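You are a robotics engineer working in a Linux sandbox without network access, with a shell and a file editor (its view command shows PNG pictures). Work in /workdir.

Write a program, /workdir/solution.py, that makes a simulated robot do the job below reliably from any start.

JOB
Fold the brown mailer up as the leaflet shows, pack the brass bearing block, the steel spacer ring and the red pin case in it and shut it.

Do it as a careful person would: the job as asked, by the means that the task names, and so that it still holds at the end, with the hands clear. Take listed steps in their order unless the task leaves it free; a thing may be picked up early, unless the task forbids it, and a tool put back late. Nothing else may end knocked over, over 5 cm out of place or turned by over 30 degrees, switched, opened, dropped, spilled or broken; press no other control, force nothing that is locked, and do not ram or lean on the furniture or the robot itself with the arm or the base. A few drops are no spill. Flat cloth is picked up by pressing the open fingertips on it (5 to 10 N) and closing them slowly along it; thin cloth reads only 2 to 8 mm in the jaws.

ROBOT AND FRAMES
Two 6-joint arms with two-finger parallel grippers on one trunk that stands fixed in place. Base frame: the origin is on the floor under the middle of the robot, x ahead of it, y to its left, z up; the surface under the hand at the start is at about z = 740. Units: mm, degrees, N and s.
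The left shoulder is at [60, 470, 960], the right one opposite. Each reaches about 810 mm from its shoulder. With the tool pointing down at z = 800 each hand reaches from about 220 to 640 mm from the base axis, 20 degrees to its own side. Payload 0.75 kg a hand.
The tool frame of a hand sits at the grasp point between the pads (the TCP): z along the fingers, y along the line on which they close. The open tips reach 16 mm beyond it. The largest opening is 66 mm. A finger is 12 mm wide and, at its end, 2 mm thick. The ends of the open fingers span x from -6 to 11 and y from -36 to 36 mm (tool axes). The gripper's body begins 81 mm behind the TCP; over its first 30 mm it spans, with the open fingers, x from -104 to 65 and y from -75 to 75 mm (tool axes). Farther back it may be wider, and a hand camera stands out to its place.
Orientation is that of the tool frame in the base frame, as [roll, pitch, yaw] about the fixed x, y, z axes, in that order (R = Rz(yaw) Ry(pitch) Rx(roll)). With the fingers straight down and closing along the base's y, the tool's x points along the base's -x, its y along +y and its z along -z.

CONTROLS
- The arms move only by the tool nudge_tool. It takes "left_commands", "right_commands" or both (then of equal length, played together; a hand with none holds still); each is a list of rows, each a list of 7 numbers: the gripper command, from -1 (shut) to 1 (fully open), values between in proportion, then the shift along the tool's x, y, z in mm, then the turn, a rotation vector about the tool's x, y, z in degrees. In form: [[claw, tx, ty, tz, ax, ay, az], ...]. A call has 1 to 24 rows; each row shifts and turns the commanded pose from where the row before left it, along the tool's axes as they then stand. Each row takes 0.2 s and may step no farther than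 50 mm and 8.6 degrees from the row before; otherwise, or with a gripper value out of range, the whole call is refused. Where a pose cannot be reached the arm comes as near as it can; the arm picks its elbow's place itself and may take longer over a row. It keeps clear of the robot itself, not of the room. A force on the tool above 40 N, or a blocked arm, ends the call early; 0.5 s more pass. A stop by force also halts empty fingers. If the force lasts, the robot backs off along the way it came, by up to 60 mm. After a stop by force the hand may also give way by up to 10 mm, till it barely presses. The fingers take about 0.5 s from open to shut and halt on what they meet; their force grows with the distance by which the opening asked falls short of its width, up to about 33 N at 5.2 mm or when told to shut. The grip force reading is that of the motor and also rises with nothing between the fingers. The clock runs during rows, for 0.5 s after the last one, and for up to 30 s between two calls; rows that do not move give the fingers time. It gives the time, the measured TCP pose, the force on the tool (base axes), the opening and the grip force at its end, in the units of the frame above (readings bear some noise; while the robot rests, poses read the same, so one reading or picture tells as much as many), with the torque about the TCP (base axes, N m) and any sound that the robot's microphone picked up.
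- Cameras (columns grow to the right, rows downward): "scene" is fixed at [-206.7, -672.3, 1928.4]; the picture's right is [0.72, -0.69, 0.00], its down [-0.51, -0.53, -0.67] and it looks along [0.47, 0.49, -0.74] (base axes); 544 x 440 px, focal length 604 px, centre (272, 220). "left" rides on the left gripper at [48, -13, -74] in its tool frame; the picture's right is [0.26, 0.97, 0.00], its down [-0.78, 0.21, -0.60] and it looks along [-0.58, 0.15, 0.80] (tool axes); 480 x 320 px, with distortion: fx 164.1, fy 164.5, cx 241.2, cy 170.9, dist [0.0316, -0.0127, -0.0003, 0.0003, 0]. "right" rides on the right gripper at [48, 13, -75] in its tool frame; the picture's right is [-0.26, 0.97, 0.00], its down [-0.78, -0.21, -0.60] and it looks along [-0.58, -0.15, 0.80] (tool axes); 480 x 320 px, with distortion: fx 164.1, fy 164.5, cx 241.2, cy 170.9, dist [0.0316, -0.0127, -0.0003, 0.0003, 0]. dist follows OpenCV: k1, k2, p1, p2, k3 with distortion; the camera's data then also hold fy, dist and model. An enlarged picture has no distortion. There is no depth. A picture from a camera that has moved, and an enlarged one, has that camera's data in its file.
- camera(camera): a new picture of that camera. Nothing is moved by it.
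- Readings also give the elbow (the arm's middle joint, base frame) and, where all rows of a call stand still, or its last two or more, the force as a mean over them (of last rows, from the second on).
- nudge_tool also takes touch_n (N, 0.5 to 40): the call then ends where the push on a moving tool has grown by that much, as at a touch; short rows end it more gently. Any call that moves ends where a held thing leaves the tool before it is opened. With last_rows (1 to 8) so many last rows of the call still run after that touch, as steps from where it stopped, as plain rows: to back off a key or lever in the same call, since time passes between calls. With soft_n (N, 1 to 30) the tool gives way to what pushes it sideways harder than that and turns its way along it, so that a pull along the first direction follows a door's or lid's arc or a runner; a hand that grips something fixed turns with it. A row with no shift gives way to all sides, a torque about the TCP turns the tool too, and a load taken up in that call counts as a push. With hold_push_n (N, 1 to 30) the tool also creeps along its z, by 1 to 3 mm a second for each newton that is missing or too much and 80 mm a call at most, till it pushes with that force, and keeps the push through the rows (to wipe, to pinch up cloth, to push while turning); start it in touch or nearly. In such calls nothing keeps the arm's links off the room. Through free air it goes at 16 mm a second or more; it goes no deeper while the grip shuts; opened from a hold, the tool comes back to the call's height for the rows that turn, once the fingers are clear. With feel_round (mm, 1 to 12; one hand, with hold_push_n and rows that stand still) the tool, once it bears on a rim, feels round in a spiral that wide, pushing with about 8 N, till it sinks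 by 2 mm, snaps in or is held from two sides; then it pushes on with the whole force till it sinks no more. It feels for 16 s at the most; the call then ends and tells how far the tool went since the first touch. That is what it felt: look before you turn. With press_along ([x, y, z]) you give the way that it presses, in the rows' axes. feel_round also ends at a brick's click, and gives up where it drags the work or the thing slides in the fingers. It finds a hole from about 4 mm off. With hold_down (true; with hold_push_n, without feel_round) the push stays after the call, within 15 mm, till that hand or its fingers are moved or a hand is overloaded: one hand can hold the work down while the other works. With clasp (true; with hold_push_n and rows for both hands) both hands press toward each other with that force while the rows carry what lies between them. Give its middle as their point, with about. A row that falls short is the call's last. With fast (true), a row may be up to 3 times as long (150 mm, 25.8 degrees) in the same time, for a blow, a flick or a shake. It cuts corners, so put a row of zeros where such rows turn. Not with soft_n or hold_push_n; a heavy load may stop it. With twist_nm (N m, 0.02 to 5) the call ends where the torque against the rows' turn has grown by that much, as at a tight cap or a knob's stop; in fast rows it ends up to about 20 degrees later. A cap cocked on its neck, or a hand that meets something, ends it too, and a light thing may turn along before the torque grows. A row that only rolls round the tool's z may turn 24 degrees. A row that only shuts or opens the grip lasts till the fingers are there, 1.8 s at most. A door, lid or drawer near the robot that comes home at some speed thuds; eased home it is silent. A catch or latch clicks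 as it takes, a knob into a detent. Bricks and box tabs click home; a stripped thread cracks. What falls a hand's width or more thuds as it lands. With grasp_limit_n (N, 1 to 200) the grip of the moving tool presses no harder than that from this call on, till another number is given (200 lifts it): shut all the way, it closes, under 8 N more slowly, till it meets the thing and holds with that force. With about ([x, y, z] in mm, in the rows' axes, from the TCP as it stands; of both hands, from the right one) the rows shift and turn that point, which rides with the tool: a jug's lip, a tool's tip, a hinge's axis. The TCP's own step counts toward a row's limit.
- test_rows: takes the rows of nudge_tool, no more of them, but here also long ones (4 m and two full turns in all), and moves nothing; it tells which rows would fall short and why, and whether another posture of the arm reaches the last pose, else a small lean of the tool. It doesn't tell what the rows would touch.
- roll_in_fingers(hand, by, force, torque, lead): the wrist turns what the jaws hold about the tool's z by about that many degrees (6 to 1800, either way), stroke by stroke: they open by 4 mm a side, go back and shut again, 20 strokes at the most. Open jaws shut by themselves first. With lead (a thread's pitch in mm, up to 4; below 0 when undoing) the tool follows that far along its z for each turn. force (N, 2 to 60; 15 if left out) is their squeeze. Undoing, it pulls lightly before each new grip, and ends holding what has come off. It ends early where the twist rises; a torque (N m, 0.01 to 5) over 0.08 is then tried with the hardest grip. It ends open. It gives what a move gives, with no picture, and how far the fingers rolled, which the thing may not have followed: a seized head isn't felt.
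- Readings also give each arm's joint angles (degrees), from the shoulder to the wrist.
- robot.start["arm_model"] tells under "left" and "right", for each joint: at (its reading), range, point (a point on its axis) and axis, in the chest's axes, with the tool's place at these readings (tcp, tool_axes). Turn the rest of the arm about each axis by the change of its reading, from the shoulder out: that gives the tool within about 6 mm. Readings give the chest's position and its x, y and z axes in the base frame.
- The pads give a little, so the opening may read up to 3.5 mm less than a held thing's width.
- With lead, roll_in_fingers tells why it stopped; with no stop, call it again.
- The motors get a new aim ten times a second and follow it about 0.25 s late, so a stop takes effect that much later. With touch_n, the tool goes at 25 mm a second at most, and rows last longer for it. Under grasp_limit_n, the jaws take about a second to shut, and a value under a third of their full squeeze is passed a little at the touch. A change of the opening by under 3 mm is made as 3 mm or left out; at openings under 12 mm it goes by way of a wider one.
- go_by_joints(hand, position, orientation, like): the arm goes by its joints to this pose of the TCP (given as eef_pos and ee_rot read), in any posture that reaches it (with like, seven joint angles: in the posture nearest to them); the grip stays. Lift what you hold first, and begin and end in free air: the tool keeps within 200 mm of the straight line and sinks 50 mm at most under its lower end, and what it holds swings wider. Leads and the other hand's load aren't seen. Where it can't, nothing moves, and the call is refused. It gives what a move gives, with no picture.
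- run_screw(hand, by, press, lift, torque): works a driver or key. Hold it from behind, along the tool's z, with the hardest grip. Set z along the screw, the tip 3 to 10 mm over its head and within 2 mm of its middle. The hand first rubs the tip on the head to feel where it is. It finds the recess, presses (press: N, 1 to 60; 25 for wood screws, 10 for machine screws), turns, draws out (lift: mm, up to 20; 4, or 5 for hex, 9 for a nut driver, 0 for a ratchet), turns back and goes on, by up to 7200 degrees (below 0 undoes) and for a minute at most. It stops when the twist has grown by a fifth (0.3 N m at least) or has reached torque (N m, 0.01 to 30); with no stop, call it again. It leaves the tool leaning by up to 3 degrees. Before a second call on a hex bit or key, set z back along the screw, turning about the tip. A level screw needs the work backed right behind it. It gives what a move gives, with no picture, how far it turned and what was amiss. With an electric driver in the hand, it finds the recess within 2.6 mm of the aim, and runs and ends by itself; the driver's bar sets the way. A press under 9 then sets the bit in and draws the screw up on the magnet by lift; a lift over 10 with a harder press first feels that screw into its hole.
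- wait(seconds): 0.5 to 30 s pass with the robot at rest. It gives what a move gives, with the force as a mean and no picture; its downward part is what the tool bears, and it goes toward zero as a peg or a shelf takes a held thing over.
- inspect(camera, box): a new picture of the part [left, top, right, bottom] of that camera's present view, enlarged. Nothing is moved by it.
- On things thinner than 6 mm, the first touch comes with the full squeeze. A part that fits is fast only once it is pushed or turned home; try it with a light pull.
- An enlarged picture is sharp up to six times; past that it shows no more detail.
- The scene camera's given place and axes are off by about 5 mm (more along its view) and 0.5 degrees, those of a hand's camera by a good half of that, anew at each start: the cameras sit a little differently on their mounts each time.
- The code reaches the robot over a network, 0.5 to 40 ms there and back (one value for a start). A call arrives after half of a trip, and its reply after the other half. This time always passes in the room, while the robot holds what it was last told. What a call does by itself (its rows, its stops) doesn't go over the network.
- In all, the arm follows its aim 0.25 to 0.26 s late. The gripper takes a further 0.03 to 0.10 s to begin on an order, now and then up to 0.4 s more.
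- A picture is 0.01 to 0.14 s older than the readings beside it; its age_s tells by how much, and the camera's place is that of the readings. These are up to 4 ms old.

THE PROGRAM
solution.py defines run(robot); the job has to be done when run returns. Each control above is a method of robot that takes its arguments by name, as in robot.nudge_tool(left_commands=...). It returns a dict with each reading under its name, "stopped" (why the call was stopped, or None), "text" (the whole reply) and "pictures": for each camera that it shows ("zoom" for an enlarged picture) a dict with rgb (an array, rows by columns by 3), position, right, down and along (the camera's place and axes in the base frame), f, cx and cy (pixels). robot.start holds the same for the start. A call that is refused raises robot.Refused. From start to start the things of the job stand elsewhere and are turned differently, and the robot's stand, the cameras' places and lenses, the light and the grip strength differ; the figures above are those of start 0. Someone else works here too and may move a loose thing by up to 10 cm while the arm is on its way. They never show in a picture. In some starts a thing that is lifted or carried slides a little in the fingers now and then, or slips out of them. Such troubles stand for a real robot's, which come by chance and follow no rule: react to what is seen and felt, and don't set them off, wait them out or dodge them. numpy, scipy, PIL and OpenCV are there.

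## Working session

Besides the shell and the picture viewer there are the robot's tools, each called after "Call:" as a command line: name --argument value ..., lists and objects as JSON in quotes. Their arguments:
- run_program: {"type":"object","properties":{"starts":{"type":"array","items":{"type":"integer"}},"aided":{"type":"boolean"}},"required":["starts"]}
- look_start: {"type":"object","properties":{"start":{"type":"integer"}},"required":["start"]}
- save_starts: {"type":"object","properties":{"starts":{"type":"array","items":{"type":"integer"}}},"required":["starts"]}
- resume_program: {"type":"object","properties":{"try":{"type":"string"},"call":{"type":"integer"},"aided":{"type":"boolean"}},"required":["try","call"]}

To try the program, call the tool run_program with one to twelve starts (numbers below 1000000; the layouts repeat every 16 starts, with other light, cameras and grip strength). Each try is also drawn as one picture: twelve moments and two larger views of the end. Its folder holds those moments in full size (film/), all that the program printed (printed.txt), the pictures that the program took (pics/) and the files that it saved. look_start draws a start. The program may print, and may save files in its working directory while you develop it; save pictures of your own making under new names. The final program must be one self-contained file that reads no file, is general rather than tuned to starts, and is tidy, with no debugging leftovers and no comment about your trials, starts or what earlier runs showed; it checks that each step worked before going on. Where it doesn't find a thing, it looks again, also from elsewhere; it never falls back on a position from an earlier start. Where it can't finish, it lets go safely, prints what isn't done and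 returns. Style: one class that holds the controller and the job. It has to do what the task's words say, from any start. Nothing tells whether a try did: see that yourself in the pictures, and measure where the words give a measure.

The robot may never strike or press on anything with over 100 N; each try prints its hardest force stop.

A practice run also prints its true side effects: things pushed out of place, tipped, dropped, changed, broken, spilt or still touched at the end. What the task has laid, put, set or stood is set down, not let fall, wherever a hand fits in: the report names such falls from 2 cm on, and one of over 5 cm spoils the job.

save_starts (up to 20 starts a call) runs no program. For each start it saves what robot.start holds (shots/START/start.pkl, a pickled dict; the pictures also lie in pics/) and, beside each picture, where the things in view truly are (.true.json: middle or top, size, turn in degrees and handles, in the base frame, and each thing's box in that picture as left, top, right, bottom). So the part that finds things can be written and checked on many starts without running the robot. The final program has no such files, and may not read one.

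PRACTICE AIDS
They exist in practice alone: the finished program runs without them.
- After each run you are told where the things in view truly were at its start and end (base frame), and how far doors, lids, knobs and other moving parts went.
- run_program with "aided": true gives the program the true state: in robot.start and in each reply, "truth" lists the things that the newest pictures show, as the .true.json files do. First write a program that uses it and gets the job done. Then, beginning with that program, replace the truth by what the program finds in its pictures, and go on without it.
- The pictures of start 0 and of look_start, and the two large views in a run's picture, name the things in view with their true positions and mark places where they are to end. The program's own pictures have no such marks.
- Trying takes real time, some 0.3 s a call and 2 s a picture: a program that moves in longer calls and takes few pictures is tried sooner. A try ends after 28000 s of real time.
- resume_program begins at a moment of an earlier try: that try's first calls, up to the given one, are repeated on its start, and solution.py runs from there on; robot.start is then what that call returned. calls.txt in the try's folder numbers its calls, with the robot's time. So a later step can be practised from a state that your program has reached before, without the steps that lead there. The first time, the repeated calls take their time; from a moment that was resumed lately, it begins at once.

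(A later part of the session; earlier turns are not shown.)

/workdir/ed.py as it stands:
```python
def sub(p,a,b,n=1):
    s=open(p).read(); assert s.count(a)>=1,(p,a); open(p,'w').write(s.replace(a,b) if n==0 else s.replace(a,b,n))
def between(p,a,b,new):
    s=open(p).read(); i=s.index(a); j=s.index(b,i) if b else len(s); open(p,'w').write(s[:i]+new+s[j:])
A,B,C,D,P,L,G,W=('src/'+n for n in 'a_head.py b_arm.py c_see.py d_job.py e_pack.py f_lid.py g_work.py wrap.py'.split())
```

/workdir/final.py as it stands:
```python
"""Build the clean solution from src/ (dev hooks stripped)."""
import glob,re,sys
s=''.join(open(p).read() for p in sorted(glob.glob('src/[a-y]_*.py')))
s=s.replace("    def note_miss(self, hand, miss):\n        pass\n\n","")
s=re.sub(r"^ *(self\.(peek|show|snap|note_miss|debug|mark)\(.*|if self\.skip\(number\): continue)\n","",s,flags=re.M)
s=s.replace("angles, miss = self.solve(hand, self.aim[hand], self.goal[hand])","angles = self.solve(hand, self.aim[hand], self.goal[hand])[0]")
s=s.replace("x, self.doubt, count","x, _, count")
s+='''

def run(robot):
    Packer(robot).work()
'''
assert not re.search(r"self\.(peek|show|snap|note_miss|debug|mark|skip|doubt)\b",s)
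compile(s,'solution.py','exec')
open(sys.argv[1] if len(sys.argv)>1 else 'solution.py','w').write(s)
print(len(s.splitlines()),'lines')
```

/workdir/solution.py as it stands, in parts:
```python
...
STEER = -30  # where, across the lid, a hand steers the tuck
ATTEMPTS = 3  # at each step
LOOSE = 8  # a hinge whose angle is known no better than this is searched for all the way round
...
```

View /workdir/pics/slip260.png

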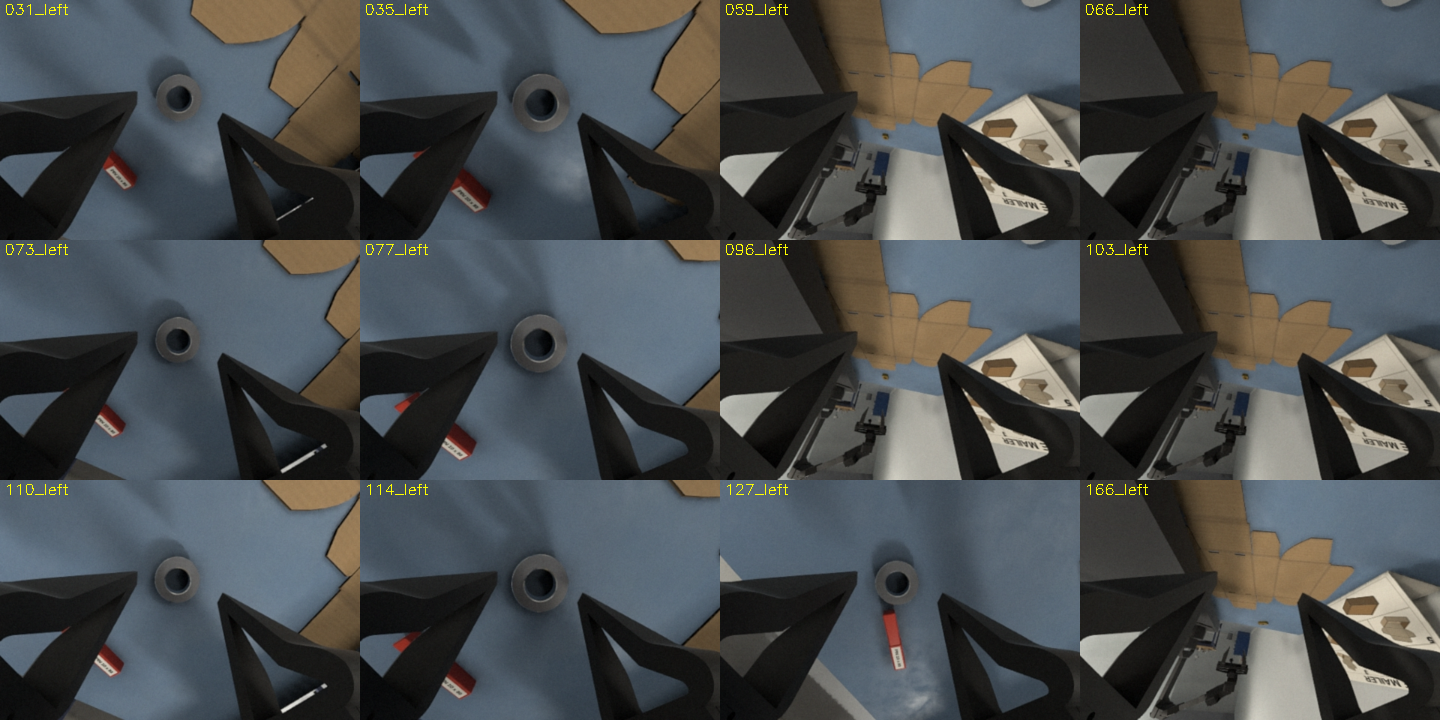

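```bash
cd /workdir && sed -n 1084,1220p solution.py && sed -n 832,849p solution.py
```

```text
            self.require(ear, 65)

    def side_pose(self, hand, y, z, elevation, finger, x=-10):
        """A pose at a side wall, leaning away from the lid. Its point lies finger mm outward of the jaws' middle."""
        lean = turn(Y, -np.interp(z, (27, 48), (20.5, 27)) * min(1, elevation / 90), np.array([x, 0, z]))
        pose = self.pose(hand, (x, y, z), 90, elevation, 90, self.box @ lean)
        inward = self.box[:3, :3] @ way(270, 90 - elevation, SIDE[hand])
        return pose @ frame(origin=finger * np.sign(pose[:3, 1] @ inward) * Y)

    def raise_side(self, hand):
        """While the other hand tips the mailer up, get a finger under a side flap and stand it against the ears."""
        def on_arc(angle, radius):
            return self.side_pose(hand, *carry(folded("left outer", angle), (0, 108.3 + radius, -1))[1:], 38, 34)

        other = OTHER[hand]
        level = self.aim[other]
        self.reach({hand: self.side_pose(hand, 285, 30, 38, 34)}, 66)
        self.glance(hand)
        self.move({other: self.box @ turn(Y, 9, 68 * X) @ np.linalg.inv(self.box) @ level}, mm=12, degrees=3)
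        self.move({hand: [self.side_pose(hand, y, z, 38, 34) for y, z in ((272, 5), (244, 4.5))]}, mm=10)
        self.move({other: [level, level]}, pushes={other: [0 * Z, -9 * Z]}, mm=12, degrees=3)
        self.move({hand: self.side_pose(hand, 226, 4.5, 38, 34)}, mm=10)
        self.shape[hand + " outer"] = 48
        self.move({hand: [on_arc(angle, 118) for angle in (20, 40, 60, 80, 100)]}, mm=16)
        self.call("wait", seconds=3)
        self.move({hand: [on_arc(75, 118), on_arc(50, 120), on_arc(30, 130), on_arc(25, 195)]})
        self.glance(hand, **{hand + " outer": 10, hand + " top": 8})
        self.require(hand + " outer", 30)

    def bend_side(self, hand):
        """Push the side flap up again and bend its inner wall level across the ears."""
        def on_inner(outer, fold, radius, elevation, off=2):
            point = carry(folded("left inner", outer, min(fold, 90), max(fold - 90, 0)), (0, 188.1 + radius, -off))
            return self.side_pose(hand, *point[1:], elevation, -34)

        outer, fold = self.shape[hand + " outer"], self.shape[hand + " top"] + self.shape[hand + " inner"]
        self.shape.update({hand + " outer": 90, hand + " top": 42, hand + " inner": 38})
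        if fold < 65:
            self.move({hand: [on_inner(outer, fold, 110, 50, 25), on_inner(outer, fold, 35, 50, 22)]}, {hand: 66})
            self.move({hand: [on_inner((outer + 92) / 2, fold, 30, 52), on_inner(92, fold + 10, 26, 60),
                              on_inner(92, 50, 23, 72), on_inner(92, 80, 22, 84)]}, mm=14)
        else:  # creased that far, the inner wall gives no leverage: the outer finger has to stand the flap up
            path = ((150, 40, 38, 66), (125, 52, 42, 66), (112, 58, 48, 62), (112, 59, 62, 50), (113, 60, 74, 40))
            self.move({hand: self.side_pose(hand, 215, 35, 38, 33)}, {hand: 66})
            self.move({hand: [self.side_pose(hand, y, z, elevation, opening / 2) for y, z, elevation, opening in path]},
                      {hand: [step[3] for step in path]}, mm=14)
        self.shape.update({hand + " front ear": 90, hand + " back ear": 90})

    def close_side(self, hand):
        """Roll the inner wall down with one finger while the other backs the outer wall, and work its tabs home.

        With the double wall squeezed, tilting the hand inward draws the inner wall down.
        """
        roll = ((83, 70, 84, 50), (84, 60, 84, 42), (85, 48, 86, 35), (87, 36, 93, 31), (93, 27, 101, 27))
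        roll = [step for step in roll if step[3] < self.grip[hand]]
        self.move({hand: [self.side_pose(hand, y, z, elevation, -opening / 2) for y, z, elevation, opening in roll]},
                  {hand: [step[3] for step in roll]}, mm=5, grasp_limit_n=200)
        self.move({hand: self.side_pose(hand, 108, 27, 102, 0)}, {hand: 0}, mm=2, rest=4)
        for _ in range(4):
            if self.clicks:
                break
            self.move({hand: self.side_pose(hand, 104, 27, 86, 0)}, degrees=3)
            self.move({hand: [self.side_pose(hand, 107, 27, 99, 0), self.side_pose(hand, 113, 27, 108, 0)]},
                      pushes={hand: -5 * Z}, degrees=2)
        if not self.clicks:
            raise Trouble(f"the {hand} tabs did not click home")
        self.move({}, {hand: 45}, rest=1)
        self.move({hand: [self.side_pose(hand, 105, 40, 92, 0), self.side_pose(hand, 105, 110, 88, 0)]})
        self.shape.update({f"{hand} {name}": 90 for name in ("outer", "top", "inner", "front ear", "back ear")})
        self.shape.update(front=88, back=90)

    def clamp_side(self, hand):
        """Pinch a finished side wall and bear down on it."""
        self.reach({hand: self.side_pose(hand, 105, 110, 88, 0)}, 45)
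        self.move({hand: self.side_pose(hand, 105, 40, 90, 0)})
        self.pinch(hand)
        self.move({hand: self.where(hand)}, pushes={hand: -10 * Z})

    def is_latched(self, hand):
        return self.shape[hand + " top"] == self.shape[hand + " inner"] == 90

    def fold_side(self, hand):
        """Make a double side wall, with the other hand steadying the mailer."""
        other = OTHER[hand]
        first = not self.is_latched(other)
        if self.is_latched(hand):
            return
        self.clamp_front(other, 92, x=450, y=0, yaw=0)
        self.clicks = 0
        if self.shape[hand + " outer"] < 30:
            self.raise_side(hand)
        else:
            self.reach({hand: self.side_pose(hand, 240, 90, 45, 33)}, 66)
            self.glance(hand)
        self.bend_side(hand)
        self.unclamp(other)
        self.retire(other)
        if first:
            self.glance(other, back=5, front=4)
            self.clamp_lid(other)
        else:
            self.glance(other)
            self.clamp_side(other)
        self.close_side(hand)
        self.retire(hand)
        if first:
            self.unclamp_lid(other)
        else:
            self.move({other: self.aim[other]})
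            self.release(other, 40, self.shifted(other, 80 * Z))
        self.look(front=4, back=4, **{hand + " outer": 4})
        if self.shape[hand + " outer"] < 82:
            self.shape.update({hand + " top": 50, hand + " inner": 55})
            raise Trouble(f"the {hand} side wall has sprung open")

    def seat_sides(self):
        """Press both side walls down with the backs of the fingers, so that their tabs go all the way in."""
        def poses(y, z):
            return {hand: self.pose(hand, (-10, y, z), 90, 35, 90) for hand in HANDS}

        self.reach(poses(88, 105), 0)
        self.move(poses(88, 76), mm=8)
        self.bear_down(11, *HANDS)
        self.move({hand: [poses(88, 77)[hand], poses(98, 115)[hand]] for hand in HANDS})
        self.look(front=3, back=3, lid=4)

    def draw(self, hand, y):
        """Draw the folded mailer sideways by its front wall."""
        self.clamp_front(hand, 90, x=450, y=y, yaw=0)
        self.unclamp(hand)
        self.look()

    def put_straight(self):
        """Draw the folded mailer back to its place, if it has strayed."""
        if max(abs(self.shape["x"] - 455) / 25, abs(self.shape["y"]) / 40, abs(self.shape["yaw"]) / 12) > 1:
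            self.draw("left" if self.shape["y"] > 0 else "right", 0)


    def hold(self, hand, x, y, elevation, force, above=40, height=CARD, azimuth=90):
        """Press the mailer down with the shut fingertips, from the hand's own side."""
        self.grip[hand] = 0
        pose = self.pose(hand, (x, y, 0), azimuth, elevation, 90)
        self.reach({hand: self.resting(hand, pose, height + above)}, 0)
        self.move({hand: self.resting(hand, pose, height + 8)})
        self.move({hand: self.resting(hand, pose, height - 0.5)}, mm=5)
        self.bear_down(force, hand)

    def bear_down(self, force, *hands):
        """Sink till the fingers rest on something, and press on it."""
        for _ in range(4):
            spots = {hand: frame(origin=self.too_high(hand) * Z) @ self.aim[hand] for hand in hands}
            self.move(spots, pushes=dict.fromkeys(hands, -force * Z))
            if min(map(self.too_high, hands)) > -0.15 * force:
                return
```

```bash
cd /workdir && cp solution.py fallback5.py && rm -rf src_ok13 && cp -r src src_ok13 && cat > /tmp/e1.py <<'EOF'
from ed import *
sub(A, 'ATTEMPTS = 3  # at each step', 'ATTEMPTS = 5  # at each step')
EOF
PYTHONPATH=. python3 /tmp/e1.py && python3 final.py && diff fallback5.py solution.py; python3 -m py_compile solution.py
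```

```text
1580 lines
24c24
< ATTEMPTS = 3  # at each step
---
> ATTEMPTS = 5  # at each step
```

Call:
run_program --starts '[271,272,273,274,275,276,277,278,279,280,281,282]' --aided false

```text
start 271: the program ran to its end; ended at 928 s after 578 calls; force stops 0; side effects: none; picture: runs/083_start271/film.png
truly, at the start (base frame, mm): brown mailer middle [274.0, 1.0, 741.0], turned -114.0 degrees; brass bearing block middle [569.0, -214.0, 748.0], turned -145.0 degrees; brown mailer inside top [278.0, -1.0, 743.0], turned -114.0 degrees; steel spacer ring middle [520.0, 371.0, 748.0], turned -120.0 degrees; red pin case middle [541.0, 213.0, 749.0], turned -148.0 degrees; brown mailer back wall middle [369.0, -41.0, 741.0], turned to -0.0 degrees (shut 90.0, open 0.0); brown mailer right back ear middle [312.0, -164.0, 741.0], turned to 0.0 degrees (shut 90.0, open 0.0); brown mailer left outer wall middle [334.0, 133.0, 741.0], turned to 0.0 degrees (shut 90.0, open 0.0); brown mailer left wall top middle [350.0, 170.0, 741.0], turned to 0.0 degrees (shut 90.0, open 0.0); brown mailer left inner wall middle [366.0, 205.0, 741.0], turned to 0.0 degrees (shut 90.0, open 0.0); brown mailer lid middle [461.0, -83.0, 741.0], turned to -0.0 degrees (shut 90.0, open 0.0); brown mailer left front ear middle [237.0, 166.0, 741.0], turned to -0.0 degrees (shut 90.0, open 0.0); brown mailer right lid wing middle [411.0, -197.0, 741.0], turned to 0.0 degrees (shut 90.0, open 0.0); brown mailer right outer wall middle [215.0, -131.0, 741.0], turned to -0.0 degrees (shut 90.0, open 0.0); brown mailer left back ear middle [423.0, 82.0, 741.0], turned to 0.0 degrees (shut 90.0, open 0.0); brown mailer right wall top middle [199.0, -168.0, 741.0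], turned to 0.0 degrees (shut 90.0, open 0.0)
truly, at the end (base frame, mm): brown mailer left wall top middle [452.0, 108.0, 815.0], turned to 89.0 degrees (shut 90.0, open 0.0); brown mailer right wall top middle [457.0, -103.0, 814.0], turned to 93.6 degrees (shut 90.0, open 0.0); brown mailer left outer wall middle [452.0, 111.0, 778.0], turned to 89.6 degrees (shut 90.0, open 0.0); brown mailer right outer wall middle [457.0, -106.0, 778.0], turned to 89.6 degrees (shut 90.0, open 0.0); brown mailer left lid wing middle [452.0, 100.0, 785.0], turned to 89.2 degrees (shut 90.0, open 0.0); brown mailer right lid wing middle [457.0, -95.0, 785.0], turned to 89.2 degrees (shut 90.0, open 0.0); brown mailer left inner wall middle [452.0, 104.0, 779.0], turned to 90.4 degrees (shut 90.0, open 0.0); brown mailer right inner wall middle [457.0, -99.0, 778.0], turned to 85.8 degrees (shut 90.0, open 0.0); brown mailer lid middle [454.0, 3.0, 812.0], turned to 91.0 degrees (shut 90.0, open 0.0); brown mailer back wall middle [520.0, 4.0, 778.0], turned to 91.0 degrees (shut 90.0, open 0.0); brown mailer front wall middle [387.0, 1.0, 778.0], turned to 89.3 degrees (shut 90.0, open 0.0); brown mailer tuck flap middle [390.0, 1.0, 777.0], turned to 88.7 degrees (shut 90.0, open 0.0); leaflet middle [747.0, 61.0, 873.0], turned -92.0 degrees
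truly, parts that move: brown mailer back wall turns from 90 (shut) to 0 (open) degrees: -0 at the start, -0 to 140 on the way, 91 at the end; brown mailer right back ear turns from 90 (shut) to 0 (open) degrees: 0 at the start, -1.1 to 132.5 on the way, 89.6 at the end; brown mailer left outer wall turns from 90 (shut) to 0 (open) degrees: 0 at the start, 0 to 90.4 on the way, 89.6 at the end; brown mailer left wall top turns from 90 (shut) to 0 (open) degrees: 0 at the start, 0 to 98.2 on the way, 89 at the end; brown mailer left inner wall turns from 90 (shut) to 0 (open) degrees: 0 at the start, 0 to 110.8 on the way, 90.4 at the end; brown mailer lid turns from 90 (shut) to 0 (open) degrees: -0 at the start, -2.5 to 91 on the way, 91 at the end; brown mailer left front ear turns from 90 (shut) to 0 (open) degrees: -0 at the start, -20.2 to 141.5 on the way, 89.6 at the end; brown mailer right lid wing turns from 90 (shut) to 0 (open) degrees: 0 at the start, 0 to 112 on the way, 89.2 at the end
The mailer is folded, packed and shut.

start 272: the program ran to its end; ended at 914 s after 555 calls; force stops 0; side effects: none; picture: runs/083_start272/film.png
truly, at the start (base frame, mm): brown mailer middle [324.0, 143.0, 741.0], turned -124.0 degrees; brass bearing block middle [541.0, -389.0, 748.0], turned 105.0 degrees; brown mailer inside top [327.0, 141.0, 743.0], turned -124.0 degrees; steel spacer ring middle [658.0, 450.0, 748.0], turned 159.0 degrees; red pin case middle [645.0, 238.0, 749.0], turned -63.0 degrees; brown mailer left inner wall middle [450.0, 328.0, 741.0], turned to 0.0 degrees (shut 90.0, open 0.0); brown mailer right back ear middle [331.0, -26.0, 741.0], turned to 0.0 degrees (shut 90.0, open 0.0); brown mailer left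 wall top middle [428.0, 296.0, 741.0], turned to 0.0 degrees (shut 90.0, open 0.0); brown mailer right lid wing middle [423.0, -76.0, 741.0], turned to 0.0 degrees (shut 90.0, open 0.0); brown mailer left outer wall middle [406.0, 263.0, 741.0], turned to 0.0 degrees (shut 90.0, open 0.0); brown mailer right outer wall middle [242.0, 23.0, 741.0], turned to -0.0 degrees (shut 90.0, open 0.0); brown mailer back wall middle [409.0, 85.0, 741.0], turned to -0.0 degrees (shut 90.0, open 0.0); brown mailer right wall top middle [219.0, -9.0, 741.0], turned to 0.0 degrees (shut 90.0, open 0.0); brown mailer left back ear middle [484.0, 197.0, 741.0], turned to 0.0 degrees (shut 90.0, open 0.0); brown mailer lid middle [492.0, 28.0, 741.0], turned to -0.0 degrees (shut 90.0, open 0.0); brown mailer left front ear middle [316.0, 312.0, 741.0], turned to -0.0 degrees (shut 90.0, open 0.0)
truly, at the end (base frame, mm): brown mailer left wall top middle [452.0, 102.0, 815.0], turned to 87.7 degrees (shut 90.0, open 0.0); brown mailer right wall top middle [442.0, -109.0, 815.0], turned to 84.2 degrees (shut 90.0, open 0.0); brown mailer left outer wall middle [452.0, 105.0, 778.0], turned to 89.6 degrees (shut 90.0, open 0.0); brown mailer right outer wall middle [442.0, -112.0, 778.0], turned to 89.7 degrees (shut 90.0, open 0.0); brown mailer left lid wing middle [452.0, 94.0, 785.0], turned to 89.2 degrees (shut 90.0, open 0.0); brown mailer left inner wall middle [452.0, 98.0, 779.0], turned to 91.8 degrees (shut 90.0, open 0.0); brown mailer right lid wing middle [443.0, -101.0, 785.0], turned to 89.2 degrees (shut 90.0, open 0.0); brown mailer right inner wall middle [442.0, -105.0, 779.0], turned to 95.2 degrees (shut 90.0, open 0.0); brown mailer lid middle [447.0, -4.0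, 812.0], turned to 91.0 degrees (shut 90.0, open 0.0); brown mailer front wall middle [380.0, 0.0, 778.0], turned to 89.3 degrees (shut 90.0, open 0.0); brown mailer tuck flap middle [383.0, -1.0, 777.0], turned to 88.7 degrees (shut 90.0, open 0.0); brown mailer back wall middle [513.0, -7.0, 778.0], turned to 91.0 degrees (shut 90.0, open 0.0); leaflet middle [798.0, 75.0, 873.0], turned -91.0 degrees
truly, parts that move: brown mailer left inner wall turns from 90 (shut) to 0 (open) degrees: 0 at the start, 0 to 113.6 on the way, 91.8 at the end; brown mailer right back ear turns from 90 (shut) to 0 (open) degrees: 0 at the start, -1 to 139 on the way, 89.6 at the end; brown mailer left wall top turns from 90 (shut) to 0 (open) degrees: 0 at the start, 0 to 92.5 on the way, 87.7 at the end; brown mailer right lid wing turns from 90 (shut) to 0 (open) degrees: 0 at the start, -0.2 to 118 on the way, 89.2 at the end; brown mailer left outer wall turns from 90 (shut) to 0 (open) degrees: 0 at the start, 0 to 90.4 on the way, 89.6 at the end; brown mailer right outer wall turns from 90 (shut) to 0 (open) degrees: -0 at the start, -0 to 90.4 on the way, 89.7 at the end; brown mailer back wall turns from 90 (shut) to 0 (open) degrees: -0 at the start, -0 to 139.6 on the way, 91 at the end; brown mailer right wall top turns from 90 (shut) to 0 (open) degrees: 0 at the start, -0.1 to 95.7 on the way, 84.2 at the end
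The mailer is folded, packed and shut.

start 273: the program ran to its end; ended at 928 s after 593 calls; force stops 0; side effects: none; picture: runs/083_start273/film.png
truly, at the start (base frame, mm): brown mailer middle [312.0, -20.0, 741.0], turned -117.0 degrees; brass bearing block middle [464.0, -342.0, 748.0], turned 156.0 degrees; brown mailer inside top [316.0, -22.0, 743.0], turned -117.0 degrees; steel spacer ring middle [529.0, 169.0, 748.0], turned 120.0 degrees; red pin case middle [362.0, 301.0, 749.0], turned -96.0 degrees; brown mailer left inner wall middle [415.0, 179.0, 741.0], turned to 0.0 degrees (shut 90.0, open 0.0); brown mailer left wall top middle [397.0, 144.0, 741.0], turned to 0.0 degrees (shut 90.0, open 0.0); brown mailer left front ear middle [284.0, 146.0, 741.0], turned to -0.0 degrees (shut 90.0, open 0.0); brown mailer left outer wall middle [379.0, 108.0, 741.0], turned to 0.0 degrees (shut 90.0, open 0.0); brown mailer left back ear middle [464.0, 53.0, 741.0], turned to 0.0 degrees (shut 90.0, open 0.0); brown mailer right outer wall middle [246.0, -149.0, 741.0], turned to -0.0 degrees (shut 90.0, open 0.0); brown mailer right wall top middle [228.0, -185.0, 741.0], turned to 0.0 degrees (shut 90.0, open 0.0); brown mailer front wall middle [221.0, 27.0, 741.0], turned to 0.0 degrees (shut 90.0, open 0.0); brown mailer right front ear middle [160.0, -94.0, 741.0], turned to -0.0 degrees (shut 90.0, open 0.0); brown mailer right back ear middle [341.0, -187.0, 741.0], turned to 0.0 degrees (shut 90.0, open 0.0); brown mailer right inner wall middle [210.0, -220.0, 741.0], turned to 0.0 degrees (shut 90.0, open 0.0)
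truly, at the end (base frame, mm): brown mailer left wall top middle [442.0, 108.0, 814.0], turned to 91.7 degrees (shut 90.0, open 0.0); brown mailer right wall top middle [449.0, -103.0, 815.0], turned to 87.5 degrees (shut 90.0, open 0.0); brown mailer left outer wall middle [442.0, 111.0, 778.0], turned to 89.6 degrees (shut 90.0, open 0.0); brown mailer right outer wall middle [449.0, -106.0, 778.0], turned to 89.6 degrees (shut 90.0, open 0.0); brown mailer left lid wing middle [443.0, 100.0, 785.0], turned to 89.2 degrees (shut 90.0, open 0.0); brown mailer left inner wall middle [442.0, 104.0, 778.0], turned to 87.7 degrees (shut 90.0, open 0.0); brown mailer right lid wing middle [449.0, -95.0, 785.0], turned to 89.2 degrees (shut 90.0, open 0.0); brown mailer right inner wall middle [449.0, -99.0, 779.0], turned to 91.9 degrees (shut 90.0, open 0.0); brown mailer lid middle [446.0, 2.0, 812.0], turned to 91.0 degrees (shut 90.0, open 0.0); brown mailer back wall middle [511.0, 5.0, 778.0], turned to 91.0 degrees (shut 90.0, open 0.0); brown mailer front wall middle [379.0, 0.0, 778.0], turned to 89.3 degrees (shut 90.0, open 0.0); brown mailer tuck flap middle [382.0, 0.0, 777.0], turned to 88.7 degrees (shut 90.0, open 0.0); leaflet middle [749.0, -100.0, 873.0], turned -90.0 degrees
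truly, parts that move: brown mailer left inner wall turns from 90 (shut) to 0 (open) degrees: 0 at the start, 0 to 108.1 on the way, 87.7 at the end; brown mailer left wall top turns from 90 (shut) to 0 (open) degrees: 0 at the start, 0 to 98.1 on the way, 91.7 at the end; brown mailer left front ear turns from 90 (shut) to 0 (open) degrees: -0 at the start, -21.5 to 139.3 on the way, 89.6 at the end; brown mailer left outer wall turns from 90 (shut) to 0 (open) degrees: 0 at the start, 0 to 90.4 on the way, 89.6 at the end; brown mailer left back ear turns from 90 (shut) to 0 (open) degrees: 0 at the start, -7.8 to 131.1 on the way, 89.6 at the end; brown mailer right outer wall turns from 90 (shut) to 0 (open) degrees: -0 at the start, -0 to 90.4 on the way, 89.6 at the end; brown mailer right wall top turns from 90 (shut) to 0 (open) degrees: 0 at the start, -0.3 to 98.1 on the way, 87.5 at the end; brown mailer front wall turns from 90 (shut) to 0 (open) degrees: 0 at the start, 0 to 144.3 on the way, 89.3 at the end
The mailer is folded, packed and shut.

start 274: the program ran to its end; ended at 925 s after 575 calls; force stops 0; side effects: none; picture: runs/083_start274/film.png
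truly, at the start (base frame, mm): brown mailer middle [292.0, -37.0, 741.0], turned -118.0 degrees; brass bearing block middle [581.0, -330.0, 748.0], turned 175.0 degrees; brown mailer inside top [296.0, -39.0, 743.0], turned -118.0 degrees; steel spacer ring middle [439.0, 245.0, 748.0], turned -135.0 degrees; red pin case middle [506.0, 344.0, 749.0], turned 64.0 degrees; brown mailer left inner wall middle [396.0, 161.0, 741.0], turned to 0.0 degrees (shut 90.0, open 0.0); brown mailer left wall top middle [378.0, 126.0, 741.0], turned to 0.0 degrees (shut 90.0, open 0.0); brown mailer left outer wall middle [359.0, 91.0, 741.0], turned to 0.0 degrees (shut 90.0, open 0.0); brown mailer left front ear middle [265.0, 130.0, 741.0], turned to -0.0 degrees (shut 90.0, open 0.0); brown mailer left back ear middle [445.0, 35.0, 741.0], turned to 0.0 degrees (shut 90.0, open 0.0); brown mailer right outer wall middle [225.0, -166.0, 741.0], turned to -0.0 degrees (shut 90.0, open 0.0); brown mailer right wall top middle [206.0, -201.0, 741.0], turned to 0.0 degrees (shut 90.0, open 0.0); brown mailer right back ear middle [319.0, -204.0, 741.0], turned to 0.0 degrees (shut 90.0, open 0.0); brown mailer back wall middle [383.0, -85.0, 741.0], turned to -0.0 degrees (shut 90.0, open 0.0); brown mailer right front ear middle [139.0, -110.0, 741.0], turned to -0.0 degrees (shut 90.0, open 0.0); brown mailer front wall middle [201.0, 10.0, 741.0], turned to 0.0 degrees (shut 90.0, open 0.0)
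truly, at the end (base frame, mm): brown mailer right wall top middle [436.0, -101.0, 815.0], turned to 86.4 degrees (shut 90.0, open 0.0); brown mailer left wall top middle [448.0, 109.0, 814.0], turned to 90.8 degrees (shut 90.0, open 0.0); brown mailer right outer wall middle [436.0, -105.0, 778.0], turned to 89.6 degrees (shut 90.0, open 0.0); brown mailer left outer wall middle [448.0, 112.0, 778.0], turned to 89.6 degrees (shut 90.0, open 0.0); brown mailer right lid wing middle [437.0, -94.0, 785.0], turned to 89.2 degrees (shut 90.0, open 0.0); brown mailer right inner wall middle [436.0, -98.0, 779.0], turned to 93.0 degrees (shut 90.0, open 0.0); brown mailer left lid wing middle [448.0, 101.0, 785.0], turned to 89.2 degrees (shut 90.0, open 0.0); brown mailer left inner wall middle [448.0, 105.0, 778.0], turned to 88.6 degrees (shut 90.0, open 0.0); brown mailer lid middle [442.0, 4.0, 812.0], turned to 91.0 degrees (shut 90.0, open 0.0); brown mailer back wall middle [508.0, 0.0, 778.0], turned to 91.0 degrees (shut 90.0, open 0.0); brown mailer front wall middle [375.0, 7.0, 778.0], turned to 89.3 degrees (shut 90.0, open 0.0); brown mailer tuck flap middle [378.0, 7.0, 777.0], turned to 88.7 degrees (shut 90.0, open 0.0); leaflet middle [752.0, 22.0, 873.0], turned -91.0 degrees
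truly, parts that move: brown mailer left inner wall turns from 90 (shut) to 0 (open) degrees: 0 at the start, 0 to 112.4 on the way, 88.6 at the end; brown mailer left wall top turns from 90 (shut) to 0 (open) degrees: 0 at the start, 0 to 98 on the way, 90.8 at the end; brown mailer left outer wall turns from 90 (shut) to 0 (open) degrees: 0 at the start, 0 to 90.4 on the way, 89.6 at the end; brown mailer left front ear turns from 90 (shut) to 0 (open) degrees: -0 at the start, -20 to 135.4 on the way, 89.6 at the end; brown mailer left back ear turns from 90 (shut) to 0 (open) degrees: 0 at the start, -6 to 128.8 on the way, 89.6 at the end; brown mailer right outer wall turns from 90 (shut) to 0 (open) degrees: -0 at the start, -0.2 to 90.4 on the way, 89.6 at the end; brown mailer right wall top turns from 90 (shut) to 0 (open) degrees: 0 at the start, -0.1 to 97.2 on the way, 86.4 at the end; brown mailer right back ear turns from 90 (shut) to 0 (open) degrees: 0 at the start, -0.9 to 134.6 on the way, 89.6 at the end
The mailer is folded, packed and shut.

start 275: the program ran to its end; ended at 924 s after 571 calls; force stops 0; side effects: none; picture: runs/083_start275/film.png
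truly, at the start (base frame, mm): brown mailer middle [302.0, -67.0, 741.0], turned -84.0 degrees; brass bearing block middle [427.0, -286.0, 748.0], turned -148.0 degrees; brown mailer inside top [306.0, -67.0, 743.0], turned -84.0 degrees; steel spacer ring middle [440.0, 223.0, 748.0], turned -63.0 degrees; red pin case middle [658.0, 313.0, 749.0], turned 143.0 degrees; brown mailer left inner wall middle [278.0, 156.0, 741.0], turned to 0.0 degrees (shut 90.0, open 0.0); brown mailer left back ear middle [388.0, 78.0, 741.0], turned to 0.0 degrees (shut 90.0, open 0.0); brown mailer left wall top middle [282.0, 117.0, 741.0], turned to 0.0 degrees (shut 90.0, open 0.0); brown mailer right outer wall middle [317.0, -211.0, 741.0], turned to -0.0 degrees (shut 90.0, open 0.0); brown mailer left outer wall middle [286.0, 77.0, 741.0], turned to 0.0 degrees (shut 90.0, open 0.0); brown mailer right wall top middle [322.0, -251.0, 741.0], turned to 0.0 degrees (shut 90.0, open 0.0); brown mailer left lid wing middle [492.0, 79.0, 741.0], turned to 0.0 degrees (shut 90.0, open 0.0); brown mailer right back ear middle [417.0, -190.0, 741.0], turned to 0.0 degrees (shut 90.0, open 0.0); brown mailer right front ear middle [215.0, -212.0, 741.0], turned to -0.0 degrees (shut 90.0, open 0.0); brown mailer right inner wall middle [326.0, -290.0, 741.0], turned to 0.0 degrees (shut 90.0, open 0.0); brown mailer back wall middle [404.0, -56.0, 741.0], turned to -0.0 degrees (shut 90.0, open 0.0)
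truly, at the end (base frame, mm): brown mailer left wall top middle [445.0, 115.0, 815.0], turned to 86.8 degrees (shut 90.0, open 0.0); brown mailer right wall top middle [448.0, -95.0, 814.0], turned to 90.5 degrees (shut 90.0, open 0.0); brown mailer left outer wall middle [445.0, 118.0, 778.0], turned to 89.6 degrees (shut 90.0, open 0.0); brown mailer left lid wing middle [446.0, 107.0, 785.0], turned to 89.2 degrees (shut 90.0, open 0.0); brown mailer left inner wall middle [445.0, 111.0, 779.0], turned to 92.6 degrees (shut 90.0, open 0.0); brown mailer right outer wall middle [448.0, -99.0, 778.0], turned to 89.6 degrees (shut 90.0, open 0.0); brown mailer right lid wing middle [448.0, -87.0, 785.0], turned to 89.2 degrees (shut 90.0, open 0.0); brown mailer right inner wall middle [448.0, -91.0, 778.0], turned to 88.9 degrees (shut 90.0, open 0.0); brown mailer lid middle [447.0, 10.0, 812.0], turned to 91.0 degrees (shut 90.0, open 0.0); brown mailer back wall middle [512.0, 11.0, 778.0], turned to 91.0 degrees (shut 90.0, open 0.0); brown mailer tuck flap middle [382.0, 9.0, 777.0], turned to 88.7 degrees (shut 90.0, open 0.0); brown mailer front wall middle [379.0, 9.0, 778.0], turned to 89.3 degrees (shut 90.0, open 0.0); leaflet middle [742.0, -23.0, 873.0], turned -92.0 degrees
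truly, parts that move: brown mailer left inner wall turns from 90 (shut) to 0 (open) degrees: 0 at the start, 0 to 115.5 on the way, 92.6 at the end; brown mailer left back ear turns from 90 (shut) to 0 (open) degrees: 0 at the start, -6.6 to 123.9 on the way, 89.6 at the end; brown mailer left wall top turns from 90 (shut) to 0 (open) degrees: 0 at the start, 0 to 98.2 on the way, 86.8 at the end; brown mailer right outer wall turns from 90 (shut) to 0 (open) degrees: -0 at the start, -0 to 90.4 on the way, 89.6 at the end; brown mailer left outer wall turns from 90 (shut) to 0 (open) degrees: 0 at the start, 0 to 90.4 on the way, 89.6 at the end; brown mailer right wall top turns from 90 (shut) to 0 (open) degrees: 0 at the start, -0.1 to 90.8 on the way, 90.5 at the end; brown mailer left lid wing turns from 90 (shut) to 0 (open) degrees: 0 at the start, 0 to 116.1 on the way, 89.2 at the end; brown mailer right back ear turns from 90 (shut) to 0 (open) degrees: 0 at the start, -1.1 to 131.9 on the way, 89.6 at the end
The mailer is folded, packed and shut.

start 276: the program ran to its end; ended at 905 s after 554 calls; force stops 0; side effects: none; picture: runs/083_start276/film.png
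truly, at the start (base frame, mm): brown mailer middle [270.0, 2.0, 741.0], turned -77.0 degrees; brass bearing block middle [349.0, -355.0, 748.0], turned 102.0 degrees; brown mailer inside top [274.0, 3.0, 743.0], turned -77.0 degrees; steel spacer ring middle [420.0, 278.0, 748.0], turned -100.0 degrees; red pin case middle [428.0, 399.0, 749.0], turned 162.0 degrees; brown mailer right outer wall middle [303.0, -139.0, 741.0], turned to -0.0 degrees (shut 90.0, open 0.0); brown mailer left back ear middle [337.0, 157.0, 741.0], turned to 0.0 degrees (shut 90.0, open 0.0); brown mailer back wall middle [370.0, 26.0, 741.0], turned to -0.0 degrees (shut 90.0, open 0.0); brown mailer front wall middle [170.0, -22.0, 741.0], turned to 0.0 degrees (shut 90.0, open 0.0); brown mailer right back ear middle [400.0, -106.0, 741.0], turned to 0.0 degrees (shut 90.0, open 0.0); brown mailer right wall top middle [313.0, -178.0, 741.0], turned to 0.0 degrees (shut 90.0, open 0.0); brown mailer left lid wing middle [441.0, 170.0, 741.0], turned to 0.0 degrees (shut 90.0, open 0.0); brown mailer right front ear middle [202.0, -153.0, 741.0], turned to -0.0 degrees (shut 90.0, open 0.0); brown mailer left wall top middle [227.0, 182.0, 741.0], turned to 0.0 degrees (shut 90.0, open 0.0); brown mailer left outer wall middle [236.0, 143.0, 741.0], turned to 0.0 degrees (shut 90.0, open 0.0); brown mailer left inner wall middle [218.0, 220.0, 741.0], turned to 0.0 degrees (shut 90.0, open 0.0)
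truly, at the end (base frame, mm): brown mailer left wall top middle [449.0, 112.0, 815.0], turned to 86.9 degrees (shut 90.0, open 0.0); brown mailer right wall top middle [430.0, -97.0, 815.0], turned to 87.9 degrees (shut 90.0, open 0.0); brown mailer right outer wall middle [429.0, -100.0, 778.0], turned to 89.6 degrees (shut 90.0, open 0.0); brown mailer left outer wall middle [449.0, 116.0, 778.0], turned to 89.6 degrees (shut 90.0, open 0.0); brown mailer left lid wing middle [449.0, 105.0, 785.0], turned to 89.2 degrees (shut 90.0, open 0.0); brown mailer right inner wall middle [430.0, -93.0, 779.0], turned to 91.5 degrees (shut 90.0, open 0.0); brown mailer left inner wall middle [448.0, 109.0, 779.0], turned to 92.5 degrees (shut 90.0, open 0.0); brown mailer lid middle [440.0, 8.0, 812.0], turned to 91.0 degrees (shut 90.0, open 0.0); brown mailer back wall middle [505.0, 2.0, 778.0], turned to 91.0 degrees (shut 90.0, open 0.0); brown mailer front wall middle [373.0, 14.0, 778.0], turned to 89.3 degrees (shut 90.0, open 0.0); brown mailer tuck flap middle [376.0, 13.0, 777.0], turned to 88.7 degrees (shut 90.0, open 0.0); leaflet middle [743.0, -27.0, 873.0], turned -90.0 degrees
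truly, parts that move: brown mailer right outer wall turns from 90 (shut) to 0 (open) degrees: -0 at the start, -0 to 90.4 on the way, 89.6 at the end; brown mailer left back ear turns from 90 (shut) to 0 (open) degrees: 0 at the start, -8.7 to 131.9 on the way, 89.6 at the end; brown mailer back wall turns from 90 (shut) to 0 (open) degrees: -0 at the start, -0 to 140.2 on the way, 91 at the end; brown mailer front wall turns from 90 (shut) to 0 (open) degrees: 0 at the start, 0 to 144.6 on the way, 89.3 at the end; brown mailer right back ear turns from 90 (shut) to 0 (open) degrees: 0 at the start, -1.1 to 136 on the way, 89.6 at the end; brown mailer right wall top turns from 90 (shut) to 0 (open) degrees: 0 at the start, -0.1 to 98.9 on the way, 87.9 at the end; brown mailer left lid wing turns from 90 (shut) to 0 (open) degrees: 0 at the start, 0 to 113.3 on the way, 89.2 at the end; brown mailer right front ear turns from 90 (shut) to 0 (open) degrees: -0 at the start, -22.3 to 143.1 on the way, 89.6 at the end
The mailer is folded, packed and shut.

start 277: the program ran to its end; ended at 920 s after 582 calls; force stops 0; side effects: none; picture: runs/083_start277/film.png
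truly, at the start (base frame, mm): brown mailer middle [300.0, 20.0, 741.0], turned -103.0 degrees; brass bearing block middle [579.0, -313.0, 748.0], turned -106.0 degrees; brown mailer inside top [304.0, 19.0, 743.0], turned -103.0 degrees; steel spacer ring middle [508.0, 331.0, 748.0], turned 115.0 degrees; red pin case middle [579.0, 226.0, 749.0], turned 107.0 degrees; brown mailer right back ear middle [369.0, -134.0, 741.0], turned to 0.0 degrees (shut 90.0, open 0.0); brown mailer right outer wall middle [268.0, -122.0, 741.0], turned to -0.0 degrees (shut 90.0, open 0.0); brown mailer right wall top middle [259.0, -160.0, 741.0], turned to 0.0 degrees (shut 90.0, open 0.0); brown mailer right inner wall middle [250.0, -199.0, 741.0], turned to 0.0 degrees (shut 90.0, open 0.0); brown mailer right lid wing middle [472.0, -147.0, 741.0], turned to 0.0 degrees (shut 90.0, open 0.0); brown mailer back wall middle [400.0, -3.0, 741.0], turned to -0.0 degrees (shut 90.0, open 0.0); brown mailer left outer wall middle [332.0, 161.0, 741.0], turned to 0.0 degrees (shut 90.0, open 0.0); brown mailer left wall top middle [341.0, 200.0, 741.0], turned to 0.0 degrees (shut 90.0, open 0.0); brown mailer right front ear middle [171.0, -89.0, 741.0], turned to -0.0 degrees (shut 90.0, open 0.0); brown mailer left inner wall middle [349.0, 238.0, 741.0], turned to 0.0 degrees (shut 90.0, open 0.0); brown mailer left front ear middle [231.0, 174.0, 741.0], turned to -0.0 degrees (shut 90.0, open 0.0)
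truly, at the end (base frame, mm): brown mailer left wall top middle [443.0, 103.0, 815.0], turned to 82.0 degrees (shut 90.0, open 0.0); brown mailer right wall top middle [453.0, -108.0, 815.0], turned to 81.2 degrees (shut 90.0, open 0.0); brown mailer left outer wall middle [443.0, 106.0, 778.0], turned to 89.7 degrees (shut 90.0, open 0.0); brown mailer right outer wall middle [453.0, -111.0, 778.0], turned to 89.7 degrees (shut 90.0, open 0.0); brown mailer left lid wing middle [444.0, 95.0, 785.0], turned to 89.2 degrees (shut 90.0, open 0.0); brown mailer left inner wall middle [444.0, 99.0, 779.0], turned to 97.4 degrees (shut 90.0, open 0.0); brown mailer right lid wing middle [453.0, -100.0, 785.0], turned to 89.2 degrees (shut 90.0, open 0.0); brown mailer right inner wall middle [453.0, -104.0, 780.0], turned to 98.2 degrees (shut 90.0, open 0.0); brown mailer lid middle [448.0, -3.0, 812.0], turned to 91.0 degrees (shut 90.0, open 0.0); brown mailer back wall middle [514.0, 0.0, 778.0], turned to 91.0 degrees (shut 90.0, open 0.0); brown mailer front wall middle [381.0, -6.0, 778.0], turned to 89.3 degrees (shut 90.0, open 0.0); brown mailer tuck flap middle [384.0, -5.0, 777.0], turned to 88.7 degrees (shut 90.0, open 0.0); leaflet middle [753.0, -4.0, 873.0], turned -90.0 degrees
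truly, parts that move: brown mailer right back ear turns from 90 (shut) to 0 (open) degrees: 0 at the start, -1.2 to 137 on the way, 89.6 at the end; brown mailer right outer wall turns from 90 (shut) to 0 (open) degrees: -0 at the start, -0.3 to 90.4 on the way, 89.7 at the end; brown mailer right wall top turns from 90 (shut) to 0 (open) degrees: 0 at the start, -0.2 to 96.4 on the way, 81.2 at the end; brown mailer right inner wall turns from 90 (shut) to 0 (open) degrees: 0 at the start, -0.2 to 114.4 on the way, 98.2 at the end; brown mailer right lid wing turns from 90 (shut) to 0 (open) degrees: 0 at the start, -0.7 to 113.9 on the way, 89.2 at the end; brown mailer back wall turns from 90 (shut) to 0 (open) degrees: -0 at the start, -0 to 97.2 on the way, 91 at the end; brown mailer left outer wall turns from 90 (shut) to 0 (open) degrees: 0 at the start, 0 to 90.4 on the way, 89.7 at the end; brown mailer left wall top turns from 90 (shut) to 0 (open) degrees: 0 at the start, 0 to 98.3 on the way, 82 at the end
The mailer is folded, packed and shut.

start 278: the program ran to its end; ended at 923 s after 581 calls; force stops 0; side effects: none; picture: runs/083_start278/film.png
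truly, at the start (base frame, mm): brown mailer middle [290.0, 65.0, 741.0], turned -74.0 degrees; brass bearing block middle [598.0, -228.0, 748.0], turned -108.0 degrees; brown mailer inside top [294.0, 66.0, 743.0], turned -74.0 degrees; steel spacer ring middle [516.0, 303.0, 748.0], turned 52.0 degrees; red pin case middle [330.0, 385.0, 749.0], turned -169.0 degrees; brown mailer left lid wing middle [452.0, 242.0, 741.0], turned to 0.0 degrees (shut 90.0, open 0.0); brown mailer left back ear middle [350.0, 223.0, 741.0], turned to 0.0 degrees (shut 90.0, open 0.0); brown mailer left inner wall middle [228.0, 280.0, 741.0], turned to 0.0 degrees (shut 90.0, open 0.0); brown mailer left wall top middle [239.0, 242.0, 741.0], turned to 0.0 degrees (shut 90.0, open 0.0); brown mailer left outer wall middle [250.0, 204.0, 741.0], turned to 0.0 degrees (shut 90.0, open 0.0); brown mailer right outer wall middle [331.0, -75.0, 741.0], turned to -0.0 degrees (shut 90.0, open 0.0); brown mailer lid middle [487.0, 122.0, 741.0], turned to -0.0 degrees (shut 90.0, open 0.0); brown mailer right front ear middle [231.0, -94.0, 741.0], turned to -0.0 degrees (shut 90.0, open 0.0); brown mailer back wall middle [389.0, 94.0, 741.0], turned to -0.0 degrees (shut 90.0, open 0.0); brown mailer right wall top middle [342.0, -113.0, 741.0], turned to 0.0 degrees (shut 90.0, open 0.0); brown mailer front wall middle [192.0, 36.0, 741.0], turned to 0.0 degrees (shut 90.0, open 0.0)
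truly, at the end (base frame, mm): brown mailer left wall top middle [437.0, 106.0, 815.0], turned to 85.4 degrees (shut 90.0, open 0.0); brown mailer right wall top middle [449.0, -104.0, 814.0], turned to 90.8 degrees (shut 90.0, open 0.0); brown mailer left outer wall middle [436.0, 109.0, 778.0], turned to 89.6 degrees (shut 90.0, open 0.0); brown mailer left lid wing middle [438.0, 98.0, 785.0], turned to 89.2 degrees (shut 90.0, open 0.0); brown mailer left inner wall middle [437.0, 102.0, 779.0], turned to 94.1 degrees (shut 90.0, open 0.0); brown mailer right outer wall middle [449.0, -108.0, 778.0], turned to 89.6 degrees (shut 90.0, open 0.0); brown mailer right lid wing middle [449.0, -96.0, 785.0], turned to 89.2 degrees (shut 90.0, open 0.0); brown mailer right inner wall middle [449.0, -100.0, 778.0], turned to 88.6 degrees (shut 90.0, open 0.0); brown mailer lid middle [443.0, 1.0, 812.0], turned to 91.0 degrees (shut 90.0, open 0.0); brown mailer back wall middle [508.0, 5.0, 778.0], turned to 91.0 degrees (shut 90.0, open 0.0); brown mailer tuck flap middle [379.0, -3.0, 777.0], turned to 88.7 degrees (shut 90.0, open 0.0); brown mailer front wall middle [376.0, -3.0, 778.0], turned to 89.3 degrees (shut 90.0, open 0.0); leaflet middle [749.0, 50.0, 873.0], turned -90.0 degrees
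truly, parts that move: brown mailer left lid wing turns from 90 (shut) to 0 (open) degrees: 0 at the start, -0.9 to 116.7 on the way, 89.2 at the end; brown mailer left back ear turns from 90 (shut) to 0 (open) degrees: 0 at the start, -8.8 to 135.8 on the way, 89.6 at the end; brown mailer left inner wall turns from 90 (shut) to 0 (open) degrees: 0 at the start, 0 to 118.5 on the way, 94.1 at the end; brown mailer left wall top turns from 90 (shut) to 0 (open) degrees: 0 at the start, 0 to 98.1 on the way, 85.4 at the end; brown mailer left outer wall turns from 90 (shut) to 0 (open) degrees: 0 at the start, 0 to 90.4 on the way, 89.6 at the end; brown mailer right outer wall turns from 90 (shut) to 0 (open) degrees: -0 at the start, -0 to 90.4 on the way, 89.6 at the end; brown mailer lid turns from 90 (shut) to 0 (open) degrees: -0 at the start, -3.1 to 91 on the way, 91 at the end; brown mailer right front ear turns from 90 (shut) to 0 (open) degrees: -0 at the start, -20.8 to 137.8 on the way, 89.6 at the end
The mailer is folded, packed and shut.

start 279: the program ran to its end; ended at 896 s after 554 calls; force stops 0; side effects: none; picture: runs/083_start279/film.png
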